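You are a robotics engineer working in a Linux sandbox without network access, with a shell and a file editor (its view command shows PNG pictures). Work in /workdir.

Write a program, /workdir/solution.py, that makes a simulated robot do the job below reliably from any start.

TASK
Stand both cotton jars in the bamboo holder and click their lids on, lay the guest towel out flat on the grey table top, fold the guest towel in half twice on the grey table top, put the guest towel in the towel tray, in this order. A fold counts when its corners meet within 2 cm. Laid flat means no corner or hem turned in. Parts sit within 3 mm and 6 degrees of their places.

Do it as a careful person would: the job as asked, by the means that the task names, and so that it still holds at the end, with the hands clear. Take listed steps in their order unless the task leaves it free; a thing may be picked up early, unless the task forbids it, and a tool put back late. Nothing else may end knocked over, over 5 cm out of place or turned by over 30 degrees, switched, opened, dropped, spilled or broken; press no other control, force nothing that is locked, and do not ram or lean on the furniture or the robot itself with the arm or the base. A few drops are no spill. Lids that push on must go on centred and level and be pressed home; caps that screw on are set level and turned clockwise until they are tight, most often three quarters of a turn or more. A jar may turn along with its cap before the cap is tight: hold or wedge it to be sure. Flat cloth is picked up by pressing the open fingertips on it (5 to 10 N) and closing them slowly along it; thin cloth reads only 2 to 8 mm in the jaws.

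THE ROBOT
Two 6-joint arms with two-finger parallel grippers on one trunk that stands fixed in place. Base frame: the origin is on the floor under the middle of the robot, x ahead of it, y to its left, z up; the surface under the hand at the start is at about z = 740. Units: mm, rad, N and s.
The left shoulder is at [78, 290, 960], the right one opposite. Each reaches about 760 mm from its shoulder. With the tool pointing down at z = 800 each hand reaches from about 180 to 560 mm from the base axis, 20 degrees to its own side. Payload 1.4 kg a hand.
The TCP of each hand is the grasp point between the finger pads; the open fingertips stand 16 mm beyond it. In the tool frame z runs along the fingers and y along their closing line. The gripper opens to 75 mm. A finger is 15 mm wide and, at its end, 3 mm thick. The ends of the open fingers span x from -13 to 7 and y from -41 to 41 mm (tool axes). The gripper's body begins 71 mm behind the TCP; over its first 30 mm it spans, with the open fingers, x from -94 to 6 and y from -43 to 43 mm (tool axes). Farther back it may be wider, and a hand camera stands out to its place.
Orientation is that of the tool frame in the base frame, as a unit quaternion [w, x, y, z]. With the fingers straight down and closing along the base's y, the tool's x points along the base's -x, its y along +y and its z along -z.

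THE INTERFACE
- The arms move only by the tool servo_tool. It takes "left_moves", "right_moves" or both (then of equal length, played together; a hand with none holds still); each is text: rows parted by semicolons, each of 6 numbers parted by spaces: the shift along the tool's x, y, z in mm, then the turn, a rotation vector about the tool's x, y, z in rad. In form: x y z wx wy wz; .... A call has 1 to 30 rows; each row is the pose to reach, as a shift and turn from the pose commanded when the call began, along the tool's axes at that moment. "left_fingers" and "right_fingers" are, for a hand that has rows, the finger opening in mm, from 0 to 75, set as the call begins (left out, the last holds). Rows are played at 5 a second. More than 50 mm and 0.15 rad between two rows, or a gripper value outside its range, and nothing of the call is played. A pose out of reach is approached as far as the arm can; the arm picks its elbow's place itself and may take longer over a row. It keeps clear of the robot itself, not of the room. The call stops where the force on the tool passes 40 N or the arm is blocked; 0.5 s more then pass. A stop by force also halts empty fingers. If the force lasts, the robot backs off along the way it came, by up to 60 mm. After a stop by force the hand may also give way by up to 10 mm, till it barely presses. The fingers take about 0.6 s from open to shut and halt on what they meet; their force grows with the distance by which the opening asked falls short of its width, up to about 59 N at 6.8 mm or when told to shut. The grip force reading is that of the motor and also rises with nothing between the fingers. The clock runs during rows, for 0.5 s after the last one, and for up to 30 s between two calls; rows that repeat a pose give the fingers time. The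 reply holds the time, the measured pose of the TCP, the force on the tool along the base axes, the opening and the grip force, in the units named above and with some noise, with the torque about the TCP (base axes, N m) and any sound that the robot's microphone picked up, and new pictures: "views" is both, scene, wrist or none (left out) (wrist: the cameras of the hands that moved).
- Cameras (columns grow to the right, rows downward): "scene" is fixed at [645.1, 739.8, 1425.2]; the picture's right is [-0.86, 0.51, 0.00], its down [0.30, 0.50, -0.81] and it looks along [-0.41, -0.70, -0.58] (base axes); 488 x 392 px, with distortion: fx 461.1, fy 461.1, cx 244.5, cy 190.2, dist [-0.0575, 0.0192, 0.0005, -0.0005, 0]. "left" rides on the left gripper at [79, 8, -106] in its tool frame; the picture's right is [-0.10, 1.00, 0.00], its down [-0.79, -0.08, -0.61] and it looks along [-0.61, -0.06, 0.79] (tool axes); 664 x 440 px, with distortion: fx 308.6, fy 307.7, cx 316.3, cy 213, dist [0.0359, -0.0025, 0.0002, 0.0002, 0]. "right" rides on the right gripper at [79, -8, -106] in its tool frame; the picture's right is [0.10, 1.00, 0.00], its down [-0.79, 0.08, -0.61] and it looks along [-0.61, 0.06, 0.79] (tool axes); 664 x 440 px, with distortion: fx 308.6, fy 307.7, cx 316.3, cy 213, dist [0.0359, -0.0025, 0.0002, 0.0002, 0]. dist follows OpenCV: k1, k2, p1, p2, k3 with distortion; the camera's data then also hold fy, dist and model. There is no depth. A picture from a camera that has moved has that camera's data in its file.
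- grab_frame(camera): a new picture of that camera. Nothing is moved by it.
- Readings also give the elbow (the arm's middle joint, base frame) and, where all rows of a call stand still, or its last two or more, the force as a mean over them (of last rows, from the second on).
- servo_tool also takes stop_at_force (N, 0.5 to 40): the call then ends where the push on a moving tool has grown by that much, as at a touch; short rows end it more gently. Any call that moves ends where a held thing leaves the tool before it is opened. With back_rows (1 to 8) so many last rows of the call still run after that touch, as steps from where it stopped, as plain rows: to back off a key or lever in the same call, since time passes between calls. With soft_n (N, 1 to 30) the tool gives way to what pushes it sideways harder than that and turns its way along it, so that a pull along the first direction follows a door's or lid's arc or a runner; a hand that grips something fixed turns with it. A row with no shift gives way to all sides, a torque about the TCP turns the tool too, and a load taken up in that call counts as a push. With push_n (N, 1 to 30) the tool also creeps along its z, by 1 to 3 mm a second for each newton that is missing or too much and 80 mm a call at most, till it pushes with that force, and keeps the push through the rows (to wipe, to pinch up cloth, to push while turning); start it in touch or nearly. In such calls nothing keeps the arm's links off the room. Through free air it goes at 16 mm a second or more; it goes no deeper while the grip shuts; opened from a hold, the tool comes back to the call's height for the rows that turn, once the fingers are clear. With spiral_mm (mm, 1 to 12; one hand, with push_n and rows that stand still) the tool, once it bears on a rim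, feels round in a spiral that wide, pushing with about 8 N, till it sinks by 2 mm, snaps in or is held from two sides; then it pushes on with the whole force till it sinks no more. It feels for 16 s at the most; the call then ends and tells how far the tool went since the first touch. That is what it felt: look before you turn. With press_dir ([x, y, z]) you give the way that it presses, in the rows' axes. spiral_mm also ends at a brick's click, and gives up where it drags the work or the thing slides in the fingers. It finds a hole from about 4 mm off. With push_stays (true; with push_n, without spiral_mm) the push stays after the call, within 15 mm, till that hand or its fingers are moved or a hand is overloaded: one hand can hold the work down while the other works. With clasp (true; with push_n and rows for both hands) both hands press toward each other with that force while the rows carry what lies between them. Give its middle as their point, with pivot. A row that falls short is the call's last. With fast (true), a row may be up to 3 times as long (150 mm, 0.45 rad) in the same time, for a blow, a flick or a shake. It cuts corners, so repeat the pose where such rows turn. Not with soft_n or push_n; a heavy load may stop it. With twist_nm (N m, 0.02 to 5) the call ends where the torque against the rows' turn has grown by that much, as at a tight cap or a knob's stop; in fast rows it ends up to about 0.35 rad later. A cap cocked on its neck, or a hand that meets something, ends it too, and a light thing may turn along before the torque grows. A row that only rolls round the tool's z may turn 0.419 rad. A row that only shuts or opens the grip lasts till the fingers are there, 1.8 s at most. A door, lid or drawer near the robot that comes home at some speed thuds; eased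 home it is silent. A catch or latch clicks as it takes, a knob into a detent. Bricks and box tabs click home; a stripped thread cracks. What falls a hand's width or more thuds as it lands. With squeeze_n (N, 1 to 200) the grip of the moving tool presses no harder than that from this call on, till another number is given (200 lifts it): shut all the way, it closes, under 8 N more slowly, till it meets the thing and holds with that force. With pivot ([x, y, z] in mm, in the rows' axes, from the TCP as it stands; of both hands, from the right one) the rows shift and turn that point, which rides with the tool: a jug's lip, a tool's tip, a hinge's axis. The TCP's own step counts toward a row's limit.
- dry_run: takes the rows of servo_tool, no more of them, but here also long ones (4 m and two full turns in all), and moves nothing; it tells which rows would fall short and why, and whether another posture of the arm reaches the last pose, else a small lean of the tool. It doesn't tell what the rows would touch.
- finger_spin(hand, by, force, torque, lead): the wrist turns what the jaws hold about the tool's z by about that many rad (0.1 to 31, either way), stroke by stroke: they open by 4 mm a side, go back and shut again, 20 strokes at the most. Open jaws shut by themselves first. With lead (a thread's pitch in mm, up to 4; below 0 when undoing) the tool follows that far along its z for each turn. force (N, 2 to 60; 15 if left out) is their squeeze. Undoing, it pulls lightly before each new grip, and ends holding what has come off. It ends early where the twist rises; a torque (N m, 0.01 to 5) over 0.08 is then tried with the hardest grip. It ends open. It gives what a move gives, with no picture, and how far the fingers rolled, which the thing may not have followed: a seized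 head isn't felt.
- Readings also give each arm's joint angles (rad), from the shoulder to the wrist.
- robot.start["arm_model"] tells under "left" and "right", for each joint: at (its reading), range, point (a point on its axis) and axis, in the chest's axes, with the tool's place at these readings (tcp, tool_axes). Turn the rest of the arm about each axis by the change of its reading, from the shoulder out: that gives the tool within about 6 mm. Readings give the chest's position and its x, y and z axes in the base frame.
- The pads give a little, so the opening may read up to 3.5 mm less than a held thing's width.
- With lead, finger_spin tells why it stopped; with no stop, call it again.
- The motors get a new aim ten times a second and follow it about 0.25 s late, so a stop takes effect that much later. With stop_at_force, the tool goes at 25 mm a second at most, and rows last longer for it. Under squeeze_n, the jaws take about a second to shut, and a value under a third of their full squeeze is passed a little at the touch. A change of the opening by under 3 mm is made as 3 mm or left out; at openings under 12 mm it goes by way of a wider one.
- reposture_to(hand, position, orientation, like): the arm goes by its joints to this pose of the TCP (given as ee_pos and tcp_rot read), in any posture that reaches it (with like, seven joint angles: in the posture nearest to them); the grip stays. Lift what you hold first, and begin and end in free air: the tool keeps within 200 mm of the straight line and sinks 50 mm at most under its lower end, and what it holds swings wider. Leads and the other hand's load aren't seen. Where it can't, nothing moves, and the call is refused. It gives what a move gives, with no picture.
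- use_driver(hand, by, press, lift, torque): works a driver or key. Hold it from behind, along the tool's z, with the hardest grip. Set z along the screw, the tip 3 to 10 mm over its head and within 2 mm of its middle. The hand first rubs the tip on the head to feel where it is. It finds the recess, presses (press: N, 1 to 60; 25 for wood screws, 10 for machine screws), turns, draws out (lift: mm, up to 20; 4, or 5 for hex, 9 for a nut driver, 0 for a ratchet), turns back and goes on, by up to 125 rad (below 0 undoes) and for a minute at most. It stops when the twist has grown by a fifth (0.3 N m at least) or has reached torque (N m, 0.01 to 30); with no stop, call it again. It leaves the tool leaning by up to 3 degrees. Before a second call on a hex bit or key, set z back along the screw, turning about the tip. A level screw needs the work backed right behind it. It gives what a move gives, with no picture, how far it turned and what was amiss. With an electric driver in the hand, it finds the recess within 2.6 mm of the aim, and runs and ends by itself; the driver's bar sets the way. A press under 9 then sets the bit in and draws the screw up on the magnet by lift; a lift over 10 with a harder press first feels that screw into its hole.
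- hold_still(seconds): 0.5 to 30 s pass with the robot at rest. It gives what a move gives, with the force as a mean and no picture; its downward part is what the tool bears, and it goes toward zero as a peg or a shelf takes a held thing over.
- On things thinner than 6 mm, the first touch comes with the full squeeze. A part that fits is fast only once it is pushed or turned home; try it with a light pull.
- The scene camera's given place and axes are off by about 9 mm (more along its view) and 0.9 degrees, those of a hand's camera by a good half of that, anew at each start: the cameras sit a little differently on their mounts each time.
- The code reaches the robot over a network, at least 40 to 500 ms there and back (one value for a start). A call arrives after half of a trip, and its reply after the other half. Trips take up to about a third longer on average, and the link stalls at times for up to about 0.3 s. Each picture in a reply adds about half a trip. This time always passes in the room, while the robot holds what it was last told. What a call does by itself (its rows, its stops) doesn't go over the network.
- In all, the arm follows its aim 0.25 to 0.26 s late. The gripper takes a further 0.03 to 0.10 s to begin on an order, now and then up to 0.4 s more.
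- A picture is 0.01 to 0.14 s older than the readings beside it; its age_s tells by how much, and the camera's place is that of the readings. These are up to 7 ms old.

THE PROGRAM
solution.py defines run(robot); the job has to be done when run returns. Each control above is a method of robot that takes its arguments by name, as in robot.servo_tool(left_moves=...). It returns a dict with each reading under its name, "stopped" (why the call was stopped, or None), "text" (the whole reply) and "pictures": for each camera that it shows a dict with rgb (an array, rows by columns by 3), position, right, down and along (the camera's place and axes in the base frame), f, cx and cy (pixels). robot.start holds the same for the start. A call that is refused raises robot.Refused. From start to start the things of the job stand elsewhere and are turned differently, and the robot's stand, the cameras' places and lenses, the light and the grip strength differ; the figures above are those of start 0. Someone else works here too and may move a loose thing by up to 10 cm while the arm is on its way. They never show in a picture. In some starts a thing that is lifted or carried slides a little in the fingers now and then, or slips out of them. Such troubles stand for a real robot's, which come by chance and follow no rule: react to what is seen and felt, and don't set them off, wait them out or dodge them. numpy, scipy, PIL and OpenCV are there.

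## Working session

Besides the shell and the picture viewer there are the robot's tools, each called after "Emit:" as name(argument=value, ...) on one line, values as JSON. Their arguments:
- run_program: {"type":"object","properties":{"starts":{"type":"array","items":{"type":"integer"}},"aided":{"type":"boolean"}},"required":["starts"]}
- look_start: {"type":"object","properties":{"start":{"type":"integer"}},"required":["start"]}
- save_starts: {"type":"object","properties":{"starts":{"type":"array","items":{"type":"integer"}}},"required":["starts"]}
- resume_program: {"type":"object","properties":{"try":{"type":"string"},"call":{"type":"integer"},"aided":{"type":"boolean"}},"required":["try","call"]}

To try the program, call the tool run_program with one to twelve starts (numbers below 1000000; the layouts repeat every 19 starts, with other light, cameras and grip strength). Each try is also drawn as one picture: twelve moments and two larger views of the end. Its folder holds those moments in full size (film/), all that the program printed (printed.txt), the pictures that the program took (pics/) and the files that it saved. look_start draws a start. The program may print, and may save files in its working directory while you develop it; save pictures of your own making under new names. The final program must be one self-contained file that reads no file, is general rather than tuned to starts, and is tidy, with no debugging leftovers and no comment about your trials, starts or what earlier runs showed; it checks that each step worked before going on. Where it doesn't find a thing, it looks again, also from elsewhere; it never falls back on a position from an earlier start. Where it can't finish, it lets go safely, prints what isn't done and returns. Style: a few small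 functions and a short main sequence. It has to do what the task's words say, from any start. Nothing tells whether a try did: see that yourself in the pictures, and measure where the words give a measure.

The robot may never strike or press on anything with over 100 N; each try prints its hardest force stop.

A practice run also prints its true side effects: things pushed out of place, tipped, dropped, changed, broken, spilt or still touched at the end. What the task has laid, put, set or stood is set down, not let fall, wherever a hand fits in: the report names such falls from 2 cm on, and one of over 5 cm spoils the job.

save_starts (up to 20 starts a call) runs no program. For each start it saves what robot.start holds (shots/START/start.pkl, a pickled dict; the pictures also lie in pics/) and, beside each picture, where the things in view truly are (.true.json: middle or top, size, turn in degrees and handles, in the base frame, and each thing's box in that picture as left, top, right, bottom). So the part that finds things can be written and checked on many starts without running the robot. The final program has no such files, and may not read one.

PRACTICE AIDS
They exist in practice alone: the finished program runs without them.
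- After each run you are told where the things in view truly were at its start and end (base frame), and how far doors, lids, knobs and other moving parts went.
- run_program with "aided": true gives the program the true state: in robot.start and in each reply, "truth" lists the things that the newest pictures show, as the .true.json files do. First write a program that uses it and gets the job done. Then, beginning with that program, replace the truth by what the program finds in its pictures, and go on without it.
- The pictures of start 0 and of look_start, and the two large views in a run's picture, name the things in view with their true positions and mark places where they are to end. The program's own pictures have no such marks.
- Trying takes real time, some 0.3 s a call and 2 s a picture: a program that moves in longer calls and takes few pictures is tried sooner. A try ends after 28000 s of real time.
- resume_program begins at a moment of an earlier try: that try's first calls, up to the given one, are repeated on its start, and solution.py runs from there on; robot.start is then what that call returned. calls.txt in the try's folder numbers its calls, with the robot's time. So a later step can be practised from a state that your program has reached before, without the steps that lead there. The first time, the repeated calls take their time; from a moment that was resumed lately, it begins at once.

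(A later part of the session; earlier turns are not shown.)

```bash
cd /workdir; cat src/p1_geometry.py src/p2_motion.py
```

```text
"""Stand two cotton jars in their holder and lid them; flatten, fold and put away a guest towel.

The arms' readings are centimetres and degrees off, so the program first looks round with the hand
cameras and fits the arms' errors together with the places of the things. All poses after that are
true ones: 4 x 4 matrices in the base frame, in millimetres.
"""
import copy
import itertools
from collections import namedtuple
from functools import cached_property
from operator import itemgetter

import cv2
import numpy as np
from scipy.ndimage import gaussian_filter1d, map_coordinates, maximum_filter1d
from scipy.spatial.transform import Rotation

TABLE = 740.0
UP = np.array([0.0, 0.0, 1.0])
by_first = itemgetter(0)


class Failed(Exception):
    """A step could not be done."""


# ---------------------------------------------------------------- geometry

def turn(vector):
    return cv2.Rodrigues(np.asarray(vector, float))[0]


def turn_of(rotation):
    sine = (rotation - rotation.T)[[2, 0, 1], [1, 2, 0]] / 2
    if np.trace(rotation) < 0:
        return Rotation.from_matrix(rotation).as_rotvec()
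    return sine / np.sinc(np.arctan2(length(sine), (np.trace(rotation) - 1) / 2) / np.pi)


def about_y(angle):
    return turn([0, angle, 0])


def about_z(angle):
    return turn([0, 0, angle])


def frame(place=(0, 0, 0), rotation=None):
    pose = np.eye(4)
    pose[:3, 3] = place
    if rotation is not None:
        pose[:3, :3] = rotation
    return pose


def nudge(twist):
    return frame(twist[:3], turn(twist[3:]))


def twist_of(pose):
    return np.r_[pose[:3, 3], turn_of(pose[:3, :3])]


def inverse(pose):
    return frame(-pose[:3, 3] @ pose[:3, :3], pose[:3, :3].T)


def carry(pose, points):
    return np.asarray(points, float) @ pose[:3, :3].T + pose[:3, 3]


def shifted(pose, shift):
    return frame(shift) @ pose


def raised(pose, z):
    return shifted(pose, UP * max(0, z - pose[2, 3]))


def between(first, last, share):
    swing = turn(share * turn_of(first[:3, :3].T @ last[:3, :3]))
    return frame(first[:3, 3] + share * (last[:3, 3] - first[:3, 3]), first[:3, :3] @ swing)


def length(vector):
    return np.sqrt(np.einsum("...i,...i", vector, vector))


def unit(vector):
    return vector / (length(vector)[..., None] + 1e-12)


def heading(vector):
    return np.arctan2(vector[1], vector[0])


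def toward(angle):
    return np.array([np.cos(angle), np.sin(angle)])


def left_of(vector):
    return np.stack([-vector[..., 1], vector[..., 0]], -1)


def at_height(place, z):
    return np.array([place[0], place[1], z])


def off_segment(points, first, last):
    share = np.clip((points - first) @ (last - first) / (length(last - first) ** 2 + 1e-9), 0, 1)
    return length(points - first - share[..., None] * (last - first))


# ---------------------------------------------------------------- the arms' geometry

DOWN = np.diag([-1.0, 1.0, -1.0])
LOWEST = np.array([-2.583, -1.536, 0.5, -1.536, 0.035, -2.059])
HIGHEST = np.array([3.019, 2.059, 3.054, 1.536, 3.107, 2.059])
UPPER_ARM, FOREARM, WRIST_DROP = 264.0, np.array([245.0, 0, 60]), 74.0
WRIST_TO_TCP = np.array([44.0, 0, 166.3])
# The arm's errors: six joint offsets, the shift and lean of its foot, the give of four joints.
USUAL_ERRORS = np.r_[np.zeros(10), -0.012, 0, 1e-3, 1.8e-3, 5.5e-3, 0.03]
ERROR_SPREAD = np.r_[0.02, 0.02, 0.02, 0.06, 0.04, 0.06, 12, 7, 6, 0.004, 0.008, 0.002, 5e-4, 1e-3, 2e-3, 0.016]
STIFFNESS = np.array([420.0, 420.0, 280.0, 24.0, 24.0, 24.0])
CAMERA_MOUNT = {"left": frame([79.5, 7.9, -105.7], turn([-0.496, -0.548, 1.602])),
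                "right": frame([79.5, -7.9, -105.7], turn([-0.533, -0.484, 1.416]))}


def aimed(bearing, tilt=0.0, spin=0.0):
    """The tool pointing down, leaned out along a bearing by tilt and rolled about its axis by spin."""
    return about_z(bearing) @ about_y(-tilt) @ about_z(spin) @ DOWN


class Arm:
    """One arm: its chain of joints, its fitted errors and its camera's mount."""

    def __init__(self, name):
        self.name = name
        self.side = 1.0 if name == "left" else -1.0
        self.foot = np.array([60.0, 300.0 * self.side, 960.0])
        self.errors = USUAL_ERRORS.copy()
        self.mount = CAMERA_MOUNT[name]
        self.white = self.reading = self.joints = self.opening = self.force = self.held = self.order = None
        self.calls = 0

    def chain(self, joints):
        """The tool's pose and the places of shoulder, elbow and the two wrist joints, as built."""
        rotation = about_z(-self.side * joints[0])
        places = [self.foot + rotation[:, 0] * 20]
        links = (UP * UPPER_ARM, FOREARM, -UP * WRIST_DROP)
        for angle, link in zip(joints[1:4] - [0, np.pi / 2, np.pi / 2], links):
            rotation = rotation @ about_y(angle)
            places.append(places[-1] + rotation @ link)
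        rotation = rotation @ turn([self.side * (joints[4] - np.pi / 2), 0, 0])
        rotation = rotation @ about_z(self.side * joints[5]) @ DOWN
        return frame(places[-1] + rotation @ WRIST_TO_TCP, rotation), np.array(places)

    def solve(self, pose):
        """The joint angles of a pose as built; one out of reach gives a straight elbow."""
        wrist = carry(pose, -WRIST_TO_TCP) - self.foot
        bearing = heading(wrist)
        m = about_z(-bearing) @ pose[:3, :3] @ DOWN
        pitch, sway = np.arctan2(m[0, 2], m[2, 2]), np.arcsin(np.clip(-m[1, 2], -1, 1))
        out = length(wrist[:2]) - 20 + WRIST_DROP * np.sin(pitch)
        up = wrist[2] + WRIST_DROP * np.cos(pitch)
        fore = length(FOREARM)
        bend = np.arccos(np.clip((out**2 + up**2 - UPPER_ARM**2 - fore**2) / (2 * UPPER_ARM * fore), -1, 1))
        shoulder = np.arctan2(out, up) - np.arctan2(fore * np.sin(bend), UPPER_ARM + fore * np.cos(bend))
        elbow = bend + np.arctan2(FOREARM[2], FOREARM[0])
        return np.array([-self.side * bearing, shoulder, elbow, pitch + np.pi - shoulder - elbow,
                         np.pi / 2 + self.side * sway, self.side * np.arctan2(m[1, 0], m[1, 1])])

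    def load(self, joints):
        """The torque of the arm's own weight on its second to fifth joint, in N m."""
        tool, places = self.chain(joints)
        middles = np.vstack([(places[:3] + places[1:]) / 2, places[3] + tool[:3, :3] @ [5, 0, 57]])
        weights = np.array([12.8, 9.8, 4.4, 11.3]) / 1000
        moments = np.array([weights[k:] @ (middles[k:, :2] - places[k, :2]) for k in range(4)])
        out = toward(-self.side * joints[0])
        return np.r_[moments[:3] @ out, self.side * np.cos(joints[1:4].sum()) * moments[3] @ left_of(out)]

    def truly(self, joints, errors=None, load=None):
        """Where the tool truly is when the motors read these angles."""
        errors = self.errors if errors is None else errors
        give = np.r_[0, errors[12:] * (self.load(joints) if load is None else load), 0]
        stand = frame(self.foot) @ nudge(errors[6:12]) @ frame(-self.foot)
        return stand @ self.chain(joints + errors[:6] + give)[0]

    def to_joints(self, pose):
        """The motor angles that put the tool truly at a pose."""
        stand = frame(self.foot) @ nudge(self.errors[6:12]) @ frame(-self.foot)
        joints = self.solve(inverse(stand) @ pose) - self.errors[:6]
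        return joints - np.r_[0, self.errors[12:] * self.load(joints), 0]

    def slack(self, pose):
        """How far, in rad, the joints stay from their ends, and the elbow from straight; below zero: out of reach."""
        joints = self.to_joints(pose)
        return min(((joints - LOWEST) * [1, 1, 0.5, 1, 1, 1]).min(), (HIGHEST - joints).min())

    def pressing(self, pose, force):
        """The order that makes the soft joints push straight down with a force, the tool resting at a pose."""
        joints = self.solve(pose)
        levers = self.chain(joints)[0][2, 3] - np.array([self.chain(joints + step)[0][2, 3] for step in np.eye(6) / 1000])
        return self.chain(joints + force * levers / STIFFNESS)[0]

    def swing(self, first, last):
        """Poses from one to another with the joints turning evenly, no lower than a straight line."""
        start, end = self.to_joints(first), self.to_joints(last)
        count = rows_between(first, last, ROW_SHIFT)
        path = [self.truly(start + (end - start) * (k + 1) / count) for k in range(count)]
        heights = np.linspace(first[2, 3], last[2, 3], count + 1)[1:]
        return [raised(pose, z) for pose, z in zip(path[:-1], heights)] + [last]

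    def bearing(self, place):
        return heading(np.asarray(place)[:2] - self.foot[:2])

    def distance(self, place):
        return length(np.asarray(place)[:2] - self.foot[:2])

    def polar(self, inward, distance, z, tilt=0.0, spin=0.0):
        """A pose by its bearing toward the robot's middle and its distance from the arm's foot."""
        bearing = -self.side * inward
        place = at_height(self.foot[:2] + distance * toward(bearing), z)
        return frame(place, aimed(bearing, tilt, -self.side * spin))

    def body(self, pose=None):
        """Points along the arm and its hand, at a pose or as they stand."""
        tool, places = self.chain(self.joints if pose is None else self.to_joints(pose))
        line = np.vstack([places, carry(tool, [[-44, 0, -100], [0, 0, -30], [0, 0, -100], [79, 0, -106]])])
        return np.linspace(line[:-1], line[1:], 6).reshape(-1, 3)

    @property
    def pose(self):
        return self.truly(self.joints)

    @property
    def place(self):
        return self.pose[:3, 3]

    @property
    def aim(self):
        """The pose that the arm was last told to take."""
        return self.truly(self.solve(self.order))

    def built(self, pose):
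        """What the arm reads when it truly is at a pose."""
        return self.chain(self.to_joints(pose))[0]


# ---------------------------------------------------------------- moving

ROW_SHIFT, ROW_TURN = 45.0, 0.13


def rows_between(first, last, step):
    shift = length(last[:3, 3] - first[:3, 3])
    swing = length(turn_of(first[:3, :3].T @ last[:3, :3]))
    return int(np.ceil(max(1, shift / step, swing / ROW_TURN)))


class Rig:
    """The robot, commanded in true poses."""

    def __init__(self, robot):
        self.robot, self.heard, self.stopped = robot, "", False
        self.arms = (Arm("left"), Arm("right"))
        self.note(robot.start)
        for arm in self.arms:
            arm.order = arm.reading

    def other(self, arm):
        return self.arms[arm is self.arms[0]]

    def note(self, reply):
        self.reply = reply
        self.heard += str(reply.get("heard", ""))
        for arm in self.arms:
            w, x, y, z = reply[arm.name + "_tcp_rot"]
            arm.reading = frame(reply[arm.name + "_ee_pos"], Rotation.from_quat([x, y, z, w]).as_matrix())
            arm.joints = arm.solve(arm.reading)
            arm.opening = reply[arm.name + "_opening"]
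            arm.force = np.array(reply[arm.name + "_ft_force"])

    def send(self, rows, fingers=None, **options):
        """Play {arm: [pose from the last order, ...]} in one call; tell whether it stopped early."""
        for arm, poses in rows.items():
            options[arm.name + "_moves"] = "; ".join(" ".join("%.4f" % v for v in twist_of(p)) for p in poses)
            if fingers is not None:
                options[arm.name + "_fingers"] = fingers
        self.note(self.robot.servo_tool(**options))
        self.stopped = bool(self.reply["stopped"]) or any("out of reach" in key for key in self.reply)
        for arm, poses in rows.items():
            # The standing order is not told: after a stop or a push it is the reading, and near it otherwise.
            arm.calls = 1 if self.stopped or "push_n" in options else min(arm.calls + 1, 6)
            arm.order = between(arm.reading, arm.order @ poses[-1], 1 - 1 / arm.calls)
        return self.stopped

    def play(self, steps, views=None, **options):
        """Play {arm: [pose, ...]}, a row for each pose."""
        count = len(next(iter(steps.values())))
        for begin in range(0, count, 30):
            if views and begin + 30 >= count:
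                options["views"] = views
            if self.send({arm: [inverse(arm.order) @ arm.built(pose) for pose in poses[begin:begin + 30]]
                          for arm, poses in steps.items()}, **options):
                break
        return self.stopped

    def move(self, ways, step=ROW_SHIFT, rest=0, **options):
        """Move in straight lines through {arm: [pose, ...]}, both arms in time, and rest so many rows."""
        steps = {arm: [arm.aim] for arm in ways}
        for index in range(max(len(way) for way in ways.values())):
            goals = {arm: way[min(index, len(way) - 1)] for arm, way in ways.items()}
            count = max(rows_between(steps[arm][-1], goal, step) for arm, goal in goals.items())
            for arm, goal in goals.items():
                steps[arm] += [between(steps[arm][-1], goal, (k + 1) / count) for k in range(count)]
        return self.play({arm: poses[1:] + poses[-1:] * rest for arm, poses in steps.items()}, **options)

    def stay(self, arms, rows, **options):
        return self.send({arm: [np.eye(4)] * rows for arm in arms}, **options)

    def press(self, arm, force):
        """Push straight down from where the tool rests, slowly up to a force, and ease off again."""
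        shares = np.r_[np.linspace(0.1, 1, 10), 1, 1, 0.7, 0.4, 0.15, 0]
        return self.send({arm: [inverse(arm.order) @ arm.pressing(arm.reading, force * share) for share in shares]})

    def views(self, *arms):
        """Pictures from some hands, once they have come to rest."""
        for _ in range(4):
            before = [arm.place for arm in arms]
            self.stay(arms, 1, views="wrist")
            if max(length(arm.place - place) for arm, place in zip(arms, before)) < 2.5:
                break
        return [View(arm, self.reply["pictures"][arm.name], self.other(arm).body()) for arm in arms]
```

```bash
cd /workdir; cat src/p6_towel.py dev/lib8.py
```

```text
# ---------------------------------------------------------------- seeing the towel

LONG, SHORT = 412.0, 288.0
Corner = namedtuple("Corner", "flaw place inward")


def line_through(points):
    """The middle and direction of some points, and how far they stray from that line."""
    middle = points.mean(0)
    _, spread, axes = np.linalg.svd(points - middle, full_matrices=False)
    return middle, axes[0] * np.sign(axes[0] @ (points[-1] - points[0])), spread[1] / np.sqrt(len(points))


def crossing(point, direction, other, other_direction):
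    return point + direction * ((other - point) @ left_of(other_direction)) / (direction @ left_of(other_direction))


class Cloth:
    """The towel's outline on the table, anticlockwise in steps of 2 mm, as some views show it."""

    def __init__(self, views, near):
        self.grid = grid = Grid(near, 480, 2)
        self.votes = evidence(views, "teal", grid, TABLE + 2)
        teal = cv2.morphologyEx((self.votes > 0).astype(np.uint8), cv2.MORPH_OPEN, np.ones((3, 3), np.uint8))
        rims = [rim[::-1, 0] * grid.cell + grid.places[0, 0]
                for rim in cv2.findContours(teal, cv2.RETR_EXTERNAL, cv2.CHAIN_APPROX_NONE)[0] if len(rim) > 40]
        if not rims:
            raise Failed("the towel is not to be seen")
        rim = max(rims, key=lambda rim: len(rim) - length(rim - near[:2]).min())
        rim = gaussian_filter1d(rim.astype(float), 1.2, axis=0, mode="wrap")
        run = np.r_[0, np.cumsum(length(np.roll(rim, -1, 0) - rim))]
        self.outline = np.stack([np.interp(np.arange(0, run[-1], 2), run[:-1], v, period=run[-1]) for v in rim.T], -1)
        self.middle = self.outline.mean(0)
        self.hidden = grid.read(cv2.dilate((self.votes == 0).astype(np.float32), np.ones((9, 9))), self.outline) > 0

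    def corners(self):
        """The places where the outline turns between two straight legs, those most like a towel's corner first."""
        outline = self.outline
        before, after = (unit(sign * (np.roll(outline, -18 * sign, 0) - outline)) for sign in (-1, 1))
        bend = np.arctan2((left_of(before) * after).sum(1), (before * after).sum(1))
        corners = []
        for at in np.flatnonzero((bend == maximum_filter1d(bend, 25, mode="wrap")) & (bend > 0.7)):
            legs = [np.take(outline, at + steps, 0, mode="wrap") for steps in (np.arange(-30, -3), np.arange(4, 31))]
            (one, coming, stray), (other, going, stray_too) = (line_through(leg) for leg in legs)
            angle = np.arctan2(left_of(coming) @ going, coming @ going)
            if 0.6 < angle < 2.7 and not np.take(self.hidden, at + np.arange(-15, 16), mode="wrap").any():
                place = crossing(one, coming, other, going)
                flaw = 3 * abs(angle - np.pi / 2) + stray + stray_too + 0.25 * length(outline - place).min()
                corners.append(Corner(flaw, place, unit(going - coming)))
        return sorted(corners, key=by_first)


def see_towel(scene, near, arms):
    """Look at the towel with some hands, from place to place, till all of its outline has been seen."""
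    views, place, tried = [], near, []
    for _ in range(7):
        tried.append(place)
        for arm in sorted(arms, key=lambda arm: arm.distance(place) + 120 * (not views or arm is not views[-1].arm)):
            pose = scene.viewpoint(arm, at_height(place, TABLE), 400)
            if pose is not None and (len(arms) == 2 or apart({arm: pose, scene.rig.other(arm): None}) > 0):
                scene.park(*[other for other in arms if other is not arm])
                views += scene.look({arm: pose}, fingers=75)
                break
        cloth = Cloth(views, near)
        hidden = cloth.outline[cloth.hidden]
        hidden = hidden[length(hidden[:, None] - np.array(tried)[1:, :2]).min(1, initial=99) > 70]
        if not len(hidden):
            break
        place = hidden[(length(hidden[:, None] - hidden) < 120).sum(1).argmax()]
        place = place + 35 * unit(place - cloth.middle)
    SHOW(views, cloth)
    return cloth


# ---------------------------------------------------------------- handling cloth

INSET, PINCH_OPENING = 45.0, 60
CLOTH_TILTS = np.radians([0, 6, 12, -8, 18, -16, 24, -24, 30, 36, 42, 47, 54, 60, 67, 75, 82, 90])
Station = namedtuple("Station", "middle away")


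def fingertips(pose):
    return carry(pose, [4.6 * np.tanh(10 * pose[2, 0] * -1), 0, 16])


def with_tips_at(scene, arm, place, yaw=None, opening=10):
    """The most upright pose with the fingertips at a place that is in reach and has room; None if there is none."""
    for tilt in CLOTH_TILTS:
        pose = frame(rotation=aimed(arm.bearing(place) if yaw is None else yaw, tilt))
        pose = shifted(pose, place - fingertips(pose))
        if arm.slack(pose) > 0.06 and scene.room(arm, raised(pose, pose[2, 3] + 10), opening) > 9:
            return pose
    return None


def apart(poses):
    """How much room there is to spare between the two arms at {arm: pose, or None as it stands}."""
    one, other = (arm.body(pose) for arm, pose in poses.items())
    return length(one[:, None] - other).min() - 105


def plan_pinch(scene, arm, place, yaw=None):
    """The cost and pose of the easiest pinch at a place, as near to a heading as may be."""
    yaw, best = arm.bearing(place) if yaw is None else yaw, (np.inf, None)
    for swerve in sorted(np.radians(np.arange(-75, 76, 15)), key=abs):
        pose = with_tips_at(scene, arm, at_height(place, TABLE + 1), yaw + swerve, PINCH_OPENING)
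        if pose is not None:
            best = min(best, (abs(swerve) + np.arccos(-pose[2, 2]) ** 2 * 2, pose), key=by_first)
        if abs(swerve) >= best[0]:
            break
    return best


def spot_on(corner):
    return corner.place + INSET * corner.inward


def station_points(station, across, deep):
    """A place by its distances to the left of the station's middle and away from the robot."""
    return station.middle + np.multiply.outer(across, left_of(station.away)) + np.multiply.outer(deep, station.away)


def find_station(scene):
    """Where on the table the towel can lie flat, with its corners and the way to lay it in reach of both hands."""
    middles, options = Grid((400, -100), 400, 20).places.reshape(-1, 1, 2), []
    across, deep = (v.ravel() for v in np.meshgrid(np.linspace(-1, 1, 11) * LONG / 2, np.linspace(-1, 1.3, 9) * SHORT / 2))
    inset = INSET / np.sqrt(2)
    grips = np.array([1, 1, -1, -1]) * (LONG / 2 - inset), np.array([1, -1, 1, -1]) * (SHORT / 2 - inset)
    left, right = scene.rig.arms
    for yaw in np.radians(np.arange(-60, 41, 10)):
        area, held = (station_points(Station(middles, toward(yaw)), *places) for places in ((across, deep), grips))
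        margins = [scene.inside_table(area).min(1) - 5, np.maximum(held[..., 0] - 215, -held[..., 1] - 500).min(1)]
        for thing, keep in ((scene.one("tray"), 10), (scene.one("holder"), 35)):
            margins.append(outside(thing.kind, carry(inverse(thing.pose), np.insert(area, 2, 0, -1))).min(1) - keep)
        far = np.maximum(length(held[:, :2] - left.foot[:2]).max(1), length(held[:, 1:] - right.foot[:2]).max(1) - 30)
        margins.append((675 - far) / 2)
        score = -np.log(np.exp(-np.clip(margins, -200, 200) / 15).sum(0)) * 15
        options += [(-score[k], Station(middles[k, 0], toward(yaw))) for k in np.argsort(-score)[:5]]
    for score, station in sorted(options, key=by_first):
        if all(plan_pinch(scene, arm, place)[0] < np.inf
               for arm, place in zip((left, left, right, right), station_points(station, *grips))):
            DBG("station", -score, station.middle, np.degrees(heading(station.away)))
            return station
    raise Failed("there is no room on the table to lay the towel out")


def pinch(scene, poses):
    """Press the open fingertips on the cloth at {arm: pose} and close them along it; tell whether all hold some."""
    rig = scene.rig

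    def report(tag):
        DBG(tag, *[(fingertips(a.pose) - fingertips(p), a.force, a.opening) for a, p in poses.items()])

    scene.go({arm: shifted(pose, 70 * UP) for arm, pose in poses.items()}, room=60, fingers=PINCH_OPENING)
    rig.move({arm: [shifted(pose, z * UP) for z in (12, 5, 0)] for arm, pose in poses.items()}, step=20)
    rig.send({arm: [inverse(arm.order) @ arm.pressing(arm.reading, PRESS * share) for share in (0.5, 1)] for arm in poses})
    rig.stay(poses, 6, fingers=0, squeeze_n=SQUEEZE)
    DBG("closed", *["tilt %.0f %s fz %.1f op %.1f" % (np.degrees(np.arccos(-p[2, 2])), fingertips(a.pose) - fingertips(p), a.force[2], a.opening) for a, p in poses.items()])
    rig.move({arm: [shifted(pose, 25 * UP)] for arm, pose in poses.items()}, step=12)
    DBG("lifted", [a.opening for a in poses], TRUE(*poses))
    return all(arm.opening > 2 for arm in poses)


def bring(scene, ways, yaw=None, step=30, **options):
    """Move the fingertips, with what they hold, in straight lines through {arm: [place, ...]}."""
    ways, poses = {arm: np.vstack([fingertips(arm.aim), way]) for arm, way in ways.items()}, {}
    pieces = int(max(length(np.diff(way, axis=0)).max() for way in ways.values()) / 100) + 1
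    for arm, way in ways.items():
        poses[arm] = [arm.aim]
        for place in np.linspace(way[:-1], way[1:], pieces + 1)[1:].swapaxes(0, 1).reshape(-1, 3):
            pose = with_tips_at(scene, arm, place, yaw)
            pose = with_tips_at(scene, arm, place) if pose is None else pose
            poses[arm].append(poses[arm][-1] if pose is None else pose)
            if pose is None: DBG("no pose", arm.name, place)
    stopped = scene.rig.move({arm: way[1:] for arm, way in poses.items()}, step, **options)
    if stopped: DBG("STOPPED", NEWS())
    return stopped


def release(scene, *arms):
    scene.rig.stay(arms, 4, fingers=PINCH_OPENING)
    scene.rig.move({arm: [shifted(arm.pose, 30 * UP), shifted(arm.pose, 70 * UP)] for arm in arms}, step=20)


def trail(scene, station, arm, heap):
    """Lift the towel by the corner that a hand holds, and draw it out across the station."""
    end = station_points(station, arm.side * (LONG / 2 + 20), -40)
    starts = [at_height(station_points(station, -arm.side * across, -40), TABLE + 490) for across in range(280, -200, -20)]
    start = next(place for place in starts if with_tips_at(scene, arm, place) is not None and scene.gap(at_height(place, TABLE)[None]) > 80)
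    height = max(40, 490 - length(start[:2] - end))
    DBG("trail", start, end, height)
    bring(scene, {arm: [at_height(heap, TABLE + 250), start]}, rest=3)
    DBG("hanging", arm.opening, TRUE(arm))
    bring(scene, {arm: [at_height(end, TABLE + height)]})
    DBG("trailed", arm.opening, TRUE(arm))


def span_of(arms):
    return length(fingertips(arms[0].pose) - fingertips(arms[1].pose))


def spread(scene, station):
    """Lift the towel by both hands, stretch it between them and lay it down toward the robot; tell the span."""
    arms = scene.rig.arms

    def at(span, deep, height):
        return {arm: [at_height(station_points(station, arm.side * span / 2, d), TABLE + h)
                      for d, h in zip(np.atleast_1d(deep), np.atleast_1d(height))] for arm in arms}

    span, far, near = span_of(arms), SHORT / 2 + 45, INSET / np.sqrt(2) - SHORT / 2
    bring(scene, at(max(span - 20, 200), [0, far], [250, 300]))
    for span in np.arange(max(span - 20, 200) + 35, 520, 35):
        bring(scene, at(span, far, 300), step=12)
        DBG("stretch", span, span_of(arms), [a.opening for a in arms], [a.force for a in arms])
        if span - span_of(arms) > 22:
            break
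    span = span_of(arms)
    DBG("taut", span, TRUE(*arms))
    bring(scene, at(span, [far - 20, near + 70, near], [270, 35, 8]))
    DBG("laid", [a.opening for a in arms], TRUE(*arms))
    return span

def corners_true(cloth, station):
    """far left, far right, near left, near right"""
    T = true_towel()[0][:, :2]
    T = T[np.argsort(-(T - station.middle) @ station.away)]
    T = np.vstack([h[np.argsort(-h @ left_of(station.away))] for h in (T[:2], T[2:])])
    return np.array([min([c.place for c in cloth.corners() if length(c.place - p) < 15] + [p + 1e-3], key=lambda c: -length(c - p)) for p in T])

def edge_grips(a, b, V, sign=1):
    along = unit(b - a); normal = left_of(along) * sign
    return a + V['s'] * along - V['e'] * normal, b - V['s'] * along - V['e'] * normal, heading(left_of(along))

def stroke(scene, ways, force=4):
    rig = scene.rig
    poses = {arm: with_tips_at(scene, arm, at_height(a, TABLE + 3)) for arm, (a, b) in ways.items()}
    scene.go({arm: shifted(pose, 60 * UP) for arm, pose in poses.items()}, room=50, fingers=8)
    rig.move({arm: [shifted(pose, z * UP) for z in (12, 5, 0)] for arm, pose in poses.items()}, step=20)
    count = int(max(length(b - a) for a, b in ways.values()) / 6) + 1
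    rows = {}
    for arm, (a, b) in ways.items():
        path = [shifted(poses[arm], at_height(b - a, 0) * s) for s in np.r_[0, 0, np.linspace(0, 1, count), 1]]
        rows[arm] = [inverse(arm.order) @ arm.pressing(arm.built(p), force) for p in path]
    rig.send(rows)
    DBG('stroked', [a.force for a in ways], TRUE(*ways))
    rig.move({arm: [shifted(arm.pose, 15 * UP), shifted(arm.pose, 60 * UP)] for arm in ways}, step=15)
    DBG('stroked', TRUE())

def slide(scene, poses, ways, step=15, **k):
    """fingertips through places with fixed orientation"""
    return scene.rig.move({arm: [shifted(poses[arm], p - fingertips(poses[arm])) for p in way] for arm, way in ways.items()}, step, **k)

def edge_pose(scene, arm, inner, inward, opening, roll, layers):
    """inner finger's tip at a place; the outer one lower"""
    best = (np.inf, None)
    for sign in (1, -1):
        yaw = heading(left_of(inward) * sign)
        for tilt in CLOTH_TILTS[:12]:
            pose = frame(rotation=turn(at_height(left_of(inward), 0) * -roll) @ aimed(yaw, tilt))
            side = np.sign(pose[:2, 1] @ inward)
            pose = shifted(pose, at_height(inner, TABLE + 2.7 * layers - 1.5) - fingertips(pose) - pose[:3, 1] * side * (opening / 2 + 1.5))
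            pose = shifted(pose, UP * max(0, np.sin(roll) * (opening + 3) - 2.7 * layers))
            if arm.slack(pose) > 0.06 and scene.room(arm, raised(pose, pose[2, 3] + 14), opening) > 9:
                best = min(best, (abs(tilt) - 0.3 * min(arm.slack(pose), 0.5), pose), key=by_first); break
    return best[1]

def plough(scene, poses, inward, opening, force=9):
    rig = scene.rig
    scene.go({arm: shifted(pose, 70 * UP) for arm, pose in poses.items()}, room=60, fingers=opening)
    rig.move({arm: [shifted(pose, z * UP) for z in (12, 5, 0)] for arm, pose in poses.items()}, step=20)
    rest = {arm: arm.reading for arm in poses}
    rig.send({arm: [inverse(arm.order) @ arm.pressing(rest[arm], force * share) for share in (0.5, 1)] for arm in poses})
    DBG("pressed", *["%s fz %.1f" % (fingertips(a.pose) - fingertips(p), a.force[2]) for a, p in poses.items()], TRUE())
    step = at_height(inward, 0) * (opening - 8) / 2
    sink = {arm: UP * -abs(p[2, 1]) * (opening - 20) / 2 for arm, p in poses.items()}
    rig.send({arm: [inverse(arm.order) @ arm.pressing(shifted(rest[arm], (step + sink[arm]) * s), force) for s in (0.5, 0.75, 1, 1, 1, 1)] for arm in poses}, fingers=0, squeeze_n=SQUEEZE)
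    DBG("closed", *["tilt %.0f %s fz %.1f op %.1f" % (np.degrees(np.arccos(-p[2, 2])), fingertips(a.pose) - fingertips(p), a.force[2], a.opening) for a, p in poses.items()], TRUE())
    rig.move({arm: [shifted(pose, step + 25 * UP)] for arm, pose in poses.items()}, step=12)
    DBG("lifted", [a.opening for a in poses], TRUE(*poses))
    return all(arm.opening > 2 for arm in poses)

def rel():
    T = true_towel()[0]; o = T[np.argmin(T[:, 2])]
    return 'REL ' + str([[int(round(v)) for v in (p - [o[0], o[1], 740])] for p in T]).replace(' ', '')

def carry_over(scene, poses, G, H, profile, tilt, axis, snaps=True):
    arms = list(poses)
    for s, h in profile:
        tilted = {arm: frame(rotation=turn(axis * tilt * min(1, s / 0.75))) @ p for arm, p in poses.items()}
        slide(scene, tilted, {arm: [at_height(G[arm] + (H[arm] - G[arm]) * s, TABLE + h)] for arm in arms})
        if snaps and s in (0.5, 1): DBG(s, [a.opening for a in arms], TRUE(*arms))

def let_fall(scene, arms, opening=28):
    scene.rig.stay(arms, 3, fingers=opening); DBG('open', TRUE(*arms))
    scene.rig.move({arm: [shifted(arm.pose, 30 * UP), shifted(arm.pose, 70 * UP)] for arm in arms}, step=15)
    DBG('released', TRUE())

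def fold1(scene, C, V):
    left, right = arms = scene.rig.arms
    u = unit(C[3] - C[2]); n = left_of(u)
    G = {left: C[2] + V['e'] * u + V['d'] * n, right: C[3] - V['e'] * u + V['d'] * n}
    H = {left: C[0] + (V['e'] - V['lead']) * u - V['short'] * n, right: C[1] - (V['e'] + V['lead']) * u - V['short'] * n}
    poses = {arm: edge_pose(scene, arm, G[arm], n, V['op'], V['roll'], 1) for arm in arms}
    if not plough(scene, poses, n, V['op']):
        release(scene, *arms); raise Failed('no pinch')
    carry_over(scene, poses, G, H, ((0.25, 60), (0.5, 85), (0.75, 68), (0.93, V['h'] + 18), (1, V['h'])), 0.1, at_height(u, 0))
    let_fall(scene, arms)

def fold2(scene, cloth, V):
    global SQUEEZE
    left, right = scene.rig.arms; SQUEEZE = V.get('sq', 40)
    box = V['box'] if 'box' in V else cv2.boxPoints(cv2.minAreaRect(cloth.outline.astype(np.float32)))
    box = box[np.argsort(box[:, 1])]; box = np.vstack([h[np.argsort(-h[:, 0])] for h in (box[:2], box[2:])]); DBG(box.round().tolist())
    u = unit(box[2] - box[0]); n = -left_of(u)
    scene.park(left)
    g, h = box[0] - n * V['x'] + (V['d'] + 3) * u, box[2] - n * V['x'] - (V['short'] + 3) * u
    poses = {right: edge_pose(scene, right, g, u, V['op'], V['roll'], 2)}
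    if not plough(scene, poses, u, V['op'], V.get('f', 9)):
        release(scene, right); raise Failed('no pinch')
    cv2.imwrite('held.png', scene.rig.views(right)[0].picture['rgb'][..., ::-1])
    carry_over(scene, poses, {right: g}, {right: h}, ((0.25, 0.7 * V['top']), (0.5, V['top']), (0.75, 0.8 * V['top']), (0.93, V['h'] + 25), (1, V['h'])), 0.45, -at_height(u, 0))
    let_fall(scene, [right], 34)
    DBG(rel())
```

```bash
cd /workdir; cat src/p3_vision.py
```

```text
# ---------------------------------------------------------------- pictures

# A finger's outline as the hand camera sees it, with the jaws wide open (tool frame).
FINGER = np.array([[6.3, 60, -48.8], [6, 45.1, -12.1], [5.8, 40.2, 16], [4.6, 37.9, 16],
                   [-5.1, 37.6, 15.2], [-17.5, 37.6, 1.4], [-45, 39.3, -30]])


class View:
    """A hand camera's picture, with the reading of its arm."""

    def __init__(self, arm, picture, beside):
        self.arm, self.picture, self.beside = arm, picture, beside
        self.joints, self.opening = arm.joints, arm.opening

    @property
    def camera(self):
        return self.arm.truly(self.joints) @ self.arm.mount

    def pixels(self, points):
        """Where points given in the camera's frame show in the picture."""
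        lens = self.picture
        x, y = np.moveaxis(points[..., :2] / np.maximum(points[..., 2:], 1.0), -1, 0)
        r2 = np.minimum(x * x + y * y, 3.0)
        gain = 1 + float(lens["dist"][0]) * r2 + float(lens["dist"][1]) * r2 * r2
        return np.stack([lens["f"] * x * gain + lens["cx"], lens["fy"] * y * gain + lens["cy"]], -1)

    @cached_property
    def layers(self):
        """Brightness and colour differences, with the table as white."""
        rgb = cv2.GaussianBlur(self.picture["rgb"].astype(np.float32), (0, 0), 0.7) / self.arm.white
        red, green, blue = cv2.split(rgb)
        light = (red + green + blue) / 3
        return {"light": light, "dark": -light, "either": light, "brown": red - blue, "green": 2 * (green - red),
                "tint": cv2.GaussianBlur(2 * (green - red) / (light + 0.05), (0, 0), 1.0)}

    def coloured(self, name):
        light = self.layers["light"] + 0.05
        brown, green = self.layers["brown"] / light, self.layers["green"] / light
        if name == "bamboo":
            return (brown > 0.33) & (-green < 1.04 * brown) & (-green > 0.6 * brown)
        if name == "walnut":
            return (brown > 0.33) & (-green > 1.04 * brown)
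        if name == "sage":
            return (green > 0.17) & (green < 0.58) & (brown > -0.36 * green) & (brown < 0)
        if name == "teal":
            return (green > 0.5) & (brown < -0.38 * green)
        return (light > 0.6) & (abs(brown) < 0.07) & (abs(green) < 0.08)

    @cached_property
    def clear(self):
        """The pixels that neither this hand nor the other arm covers."""
        covered = np.zeros(self.picture["rgb"].shape[:2], np.uint8)
        to_camera = inverse(self.arm.mount)
        finger = np.vstack([FINGER, [[-45, 39, -70], [6, 62, -75]]]) - [0, (75 - self.opening) / 2, 0]
        for side in (1, -1):
            cv2.fillPoly(covered, [self.pixels(carry(to_camera, finger * [1, side, 1])).astype(np.int32)], 1)
        covered[int(self.pixels(carry(to_camera, [6, 0, -60]))[1]) - 15:] = 1
        for point in carry(inverse(self.camera), self.beside):
            if point[2] > 60 and length(point[:2]) < 1.7 * point[2]:
                radius = 60 * self.picture["f"] * length(point) / point[2] ** 2
                cv2.circle(covered, self.pixels(point).astype(int).tolist(), int(radius), 1, -1)
        clear = cv2.dilate(covered, np.ones((11, 11), np.uint8)) == 0
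        clear[:2] = clear[:, :2] = clear[:, -2:] = False
        return clear

    def without(self, things):
        """This view with the pixels left out that some things cover."""
        covered = np.zeros(self.clear.shape, np.uint8)
        for thing in things:
            near = carry(inverse(self.camera) @ thing.pose, drum(JAR_RADIUS + 2, (0, KINDS[thing.kind].height)))
            if near[:, 2].min() > 30:
                cv2.fillConvexPoly(covered, cv2.convexHull(self.pixels(near).astype(np.int32)), 1)
        view = copy.copy(self)
        view.layers, view.clear = self.layers, self.clear & (covered == 0)
        return view

    def from_above(self, image, grid, z):
        """An image of this view laid on a level plane, and how well each cell is seen (0: not at all)."""
        camera = self.camera.astype(np.float32)
        rays = np.dstack([grid.places, np.full(grid.places.shape[:2], z, np.float32)]) - camera[:3, 3]
        points = rays @ camera[:3, :3]
        where = self.pixels(points).astype(np.float32)
        distance = length(rays)
        seen = cv2.remap(self.clear.astype(np.uint8), where, None, cv2.INTER_NEAREST) > 0
        seen &= (points[..., 2] > 30) & (-rays[..., 2] > 0.4 * distance)
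        sharpness = -rays[..., 2] * 400 / distance**2
        return cv2.remap(image.astype(np.float32), where, None, cv2.INTER_LINEAR), seen * sharpness


class Grid:
    """Square cells on the table; rows run along y and columns along x."""

    def __init__(self, centre, reach, cell):
        steps = np.arange(-int(reach / cell), int(reach / cell) + 1) * cell
        self.cell = cell
        self.places = (np.dstack(np.meshgrid(steps, steps)) + np.asarray(centre)[:2]).astype(np.float32)

    def index(self, places):
        return (np.asarray(places)[..., :2] - self.places[0, 0]) / self.cell

    def read(self, image, places):
        return sample(image, self.index(places))


def sample(image, where):
    return map_coordinates(image, [where[..., 1], where[..., 0]], float, order=1)


def table_white(pictures):
    """The colour that the table has for one camera."""
    rgb = np.vstack([p["rgb"][:170:4, ::4].reshape(-1, 3) for p in pictures]).astype(np.float32)
    light = rgb.mean(1, keepdims=True) + 1
    bright = light[:, 0] > np.percentile(light, 85)
    tint = np.median((rgb / light)[bright], 0)
    alike = (abs(rgb / light - tint).max(1) < 0.025) & (light[:, 0] > 0.7 * light[bright].min())
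    return tint * np.median(light[alike])


# ---------------------------------------------------------------- shapes, and fitting them to pictures

def ring(radius, z, x=0.0):
    angles = np.linspace(0, 2 * np.pi, 48, endpoint=False)
    return np.c_[x + radius * np.cos(angles), radius * np.sin(angles), np.full(48, z)]


def slab(long, wide, heights):
    return np.array(list(itertools.product((-long / 2, long / 2), (-wide / 2, wide / 2), heights)))


def drum(radius, heights):
    return np.vstack([ring(radius, z) for z in heights])


JAR_RADIUS, JAR_HEIGHT = 24.5, 70.0
LID_PLUG, LID_TOP, KNOB_TOP = 6.0, 12.6, 28.0
POCKET_SPACING, POCKET_FLOOR, HOLDER_TOP = 43.0, 8.0, 20.0
JARS = ("green jar", "white jar")

# size: the footprint (one number: round). spot: a colour, its height, the cell to search with, and the
# bands, by distance from the footprint's edge, that have the colour and that lack it. outlines: convex
# bodies, each with the layer that is higher inside it and the pixels by which blur makes it look wider.
Kind = namedtuple("Kind", "size height spot outlines")
KINDS = {
    "holder": Kind((160, 72), HOLDER_TOP, ("bamboo", 10, 5, (-40, -3), (12, 20)),
                   [(slab(160.4, 72.1, (0.6, HOLDER_TOP)), "brown", -0.26)]
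                   + [(ring(25.9, 19.8, x), "dark", -0.12) for x in (-POCKET_SPACING, POCKET_SPACING)]),
    "tray": Kind((230, 290), 25, ("walnut", 12, 10, (-50, -6), (14, 34)),
                 [(slab(227, 287.4, (4.8, 26.9)), "brown", -0.26)]),
    "table": Kind((1400, 700), 0, ("grey", 0, 16, (-90, -8), (8, 70)), [(slab(1400.7, 697, (-1.1,)), "light", 0.58)]),
    "lid": Kind((49,), KNOB_TOP, ("bamboo", 10, 2.5, (-25, -3), (6, 12)),
                [(drum(24.4, (LID_PLUG, LID_TOP)), "brown", -0.26)]),
    "green jar": Kind((49,), JAR_HEIGHT, ("sage", 69, 1.5, (-3, -0.5), (-25, -15)),
                      [(drum(24.3, (1.5, 70.4)), "tint", -0.14)]),
    "white jar": Kind((49,), JAR_HEIGHT, ("ridge", 69.8, 1.5, (-2.5, -0.5), (-7, -4.5)),
                      [(ring(22.4, 69.8), "dark", -0.7), (ring(23.8, 69.8), "light", 0.5),
                       (drum(24.3, (1.5, 70.4)), "either", 0)]),
    "towel": Kind((240,), 60, None, []),
}


def outside(kind, places):
    """How far places, in a thing's own frame, lie outside its footprint."""
    size = np.array(KINDS[kind].size)
    if len(size) == 1:
        return length(places[..., :2]) - size[0] / 2
    beyond = abs(places[..., :2]) - size / 2
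    return length(np.maximum(beyond, 0)) + np.minimum(beyond.max(-1), 0)


def evidence(views, colour, grid, z):
    """From -1 to 1: how surely each cell has a colour, over all views that see it."""
    total, weight = 0.0, 1e-6
    for view in views:
        if colour == "ridge":
            light, seen = view.from_above(view.layers["light"], grid, z)
            vote = np.clip((light / (cv2.GaussianBlur(light, (0, 0), 2.5) + 0.05) - 0.96) / 0.04, -1, 1)
            vote *= 1 - view.from_above(view.coloured("bamboo"), grid, z)[0]
        else:
            vote, seen = view.from_above(view.coloured(colour) * 2.0 - 1, grid, z)
        total, weight = total + vote * seen**2, weight + seen**2
    return (total / weight).astype(np.float32)


def spot(views, kind, centre, reach, foot=TABLE, count=1):
    """The likeliest rough poses of a kind of thing near a place, as (score, pose)."""
    size = KINDS[kind].size
    colour, z, cell, with_colour, without = KINDS[kind].spot
    span = length(size) / 2 + max(without[1], 2)
    grid, stencil = Grid(centre, reach + span, cell), Grid((0, 0), span, cell)
    votes = evidence(views, colour, grid, foot + z)
    yaws = np.arange(0, np.pi, 4 * cell / length(size)) if len(size) == 2 else [0.0]
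    scores = []
    for yaw in yaws:
        away = outside(kind, stencil.places @ about_z(yaw)[:2, :2])
        within, around = ((away >= low) & (away <= high) for low, high in (with_colour, without))
        pattern = (within / within.sum() - around / around.sum()) / 2
        scores.append(cv2.filter2D(votes, -1, pattern.astype(np.float32), borderType=cv2.BORDER_CONSTANT))
    best = np.where(length(grid.places - np.asarray(centre)[:2]) <= reach, np.max(scores, 0), -1)
    found = []
    for _ in range(count):
        at = np.unravel_index(best.argmax(), best.shape)
        yaw = yaws[np.argmax([score[at] for score in scores])]
        found.append((best[at], frame(at_height(grid.places[at], foot), about_z(yaw))))
        best[length(grid.places - grid.places[at]) < 0.9 * min(size)] = -1
    return found


def silhouette(seen, body):
    """Points, three pixels or so apart, on the outline of a convex body, and the outline's direction."""
    near = carry(seen, body)
    if near[:, 2].min() > 30:
        corners = body[cv2.convexHull((near[:, :2] / near[:, 2:]).astype(np.float32), returnPoints=False)[:, 0]]
    else:
        corners = body[cv2.convexHull(body[:, :2].astype(np.float32), clockwise=True, returnPoints=False)[:, 0]]
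    return along(corners, np.roll(corners, -1, 0), max(length(near).min() / 100, length(np.ptp(body, axis=0)) / 150))


def along(starts, ends, spacing):
    counts = np.maximum(1, length(ends - starts) / spacing).astype(int)
    shares = np.concatenate([(np.arange(n) + 0.5) / n for n in counts])[:, None]
    starts, ends = np.repeat(starts, counts, 0), np.repeat(ends, counts, 0)
    return starts + shares * (ends - starts), unit(ends - starts)


def edge_offsets(view, seen, points, directions, layer, blur, reach):
    """For outline points: how they move in the picture with the thing's twist, how far off their
    edges are (nan: none), and which of them are in sight."""
    near = carry(seen, points)
    where = view.pixels(near)
    outward = -left_of(unit(view.pixels(near + 0.01 * directions @ seen[:3, :3].T) - where))
    steps = np.arange(-reach - 1, reach + 1.1, 0.25)
    across = where[:, None] + steps[:, None] * outward[:, None]
    in_sight = (near[:, 2] > 30) & (sample(view.clear, across[:, ::8]).min(1) > 0.99)
    profile = sample(view.layers[layer], across)
    drop = profile[:, :-4] - profile[:, 4:]
    drop = abs(drop) if layer == "either" else drop
    best = drop.argmax(1)
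    sharp = (drop.max(1) > 0.025) & (best > 0) & (best < drop.shape[1] - 1)
    depth = np.maximum(near[:, 2:], 30)
    pull = np.c_[outward, -(outward * near[:, :2] / depth).sum(1)] * view.picture["f"] / depth @ seen[:3, :3]
    return np.c_[pull, np.cross(points, pull)], np.where(sharp, steps[2:-2][best] - blur, np.nan), in_sight


Fit = namedtuple("Fit", "seen gain offset shown matched")
ON_TABLE = np.array([30, 30, 1.0, 0.005, 0.005, 0.3])
ROUGHLY = np.array([30, 30, 15, 0.03, 0.03, 0.3])


def fit_outlines(view, seen, trace, reach, spread):
    """Fit a thing's pose in the camera's frame to the edges along trace(pose).

    The fit tells what the edges say of a further twist (gain @ twist = offset, in units of their
    noise), the share of the outline that is in sight and the share of that with an edge on it.
    """
    guess = seen
    for reach in np.maximum(2, reach * np.array([1, 0.7, 0.4, 0.2, 0.1, 0])):
        parts = [edge_offsets(view, seen, *part, np.round(reach)) for part in trace(seen)]
        gain, offset, in_sight = (np.concatenate(column) for column in zip(*parts))
        used = in_sight & np.isfinite(offset)
        if used.sum() < 12:
            return None
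        gain, offset, twist = gain[used], offset[used], np.zeros(6)
        for tolerance in (reach, reach / 2, reach / 4):
            weight = np.sqrt(min(1, 20 / used.sum())) / 0.25 / np.hypot(1, (offset - gain @ twist) / tolerance) ** 2
            twist = np.linalg.lstsq(np.vstack([gain * weight[:, None], np.diag(1 / spread)]),
                                    np.r_[offset * weight, twist_of(inverse(seen) @ guess) / spread])[0]
        seen, offset = seen @ nudge(twist), offset - gain @ twist
    summary = np.linalg.qr(np.c_[gain, offset] * weight[:, None], "r")[:6]
    return Fit(seen, summary[:, :6], summary[:, 6], in_sight.mean(), (abs(offset) < 0.8).sum() / in_sight.sum())


def fit(view, kind, pose, reach, spread=ON_TABLE):
    """Fit a kind of thing to a view, from a rough pose; a jar in its pocket has its foot hidden."""
    hidden = 11 if kind in JARS and abs(pose[2, 3] - TABLE - POCKET_FLOOR) < 4 else -np.inf

    def trace(seen):
        return [(*silhouette(seen, np.maximum(body, [-np.inf, -np.inf, hidden])), layer, blur)
                for body, layer, blur in KINDS[kind].outlines]

    return fit_outlines(view, inverse(view.camera) @ pose, trace, reach, spread)


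def fit_mount(arm, pictures):
    """Find how the camera sits on its hand from the open fingers, which stand still in all pictures."""
    mean = dict(pictures[0], rgb=np.mean([p["rgb"] for p in pictures], 0))
    view = View(arm, mean, [])
    view.clear = np.ones(mean["rgb"].shape[:2], bool)
    built = CAMERA_MOUNT[arm.name]
    fingers = [carry(inverse(built), finger) for finger in (FINGER[::-1], FINGER * [1, -1, 1])]
    points, directions = along(np.vstack([f[:-1] for f in fingers]), np.vstack([f[1:] for f in fingers]), 1.5)
    shifts = np.array(list(itertools.product(np.arange(-16, 17.0), np.arange(-16, 17.0), np.arange(-15, 16.0, 3))))
    where = view.pixels(points[::3] + shifts[:, None])
    outward = -3 * left_of(unit(view.pixels(points + 0.01 * directions) - view.pixels(points)))[::3]
    contrast = sample(view.layers["dark"], where - outward) - sample(view.layers["dark"], where + outward)
    first = frame(shifts[np.minimum(contrast, 0.4).mean(1).argmax()])
    found = fit_outlines(view, first, lambda _: [(points, directions, "dark", 0)], 6, np.r_[[4.0] * 3, [0.006] * 3])
    if found:
        arm.mount = built @ inverse(found.seen)
```

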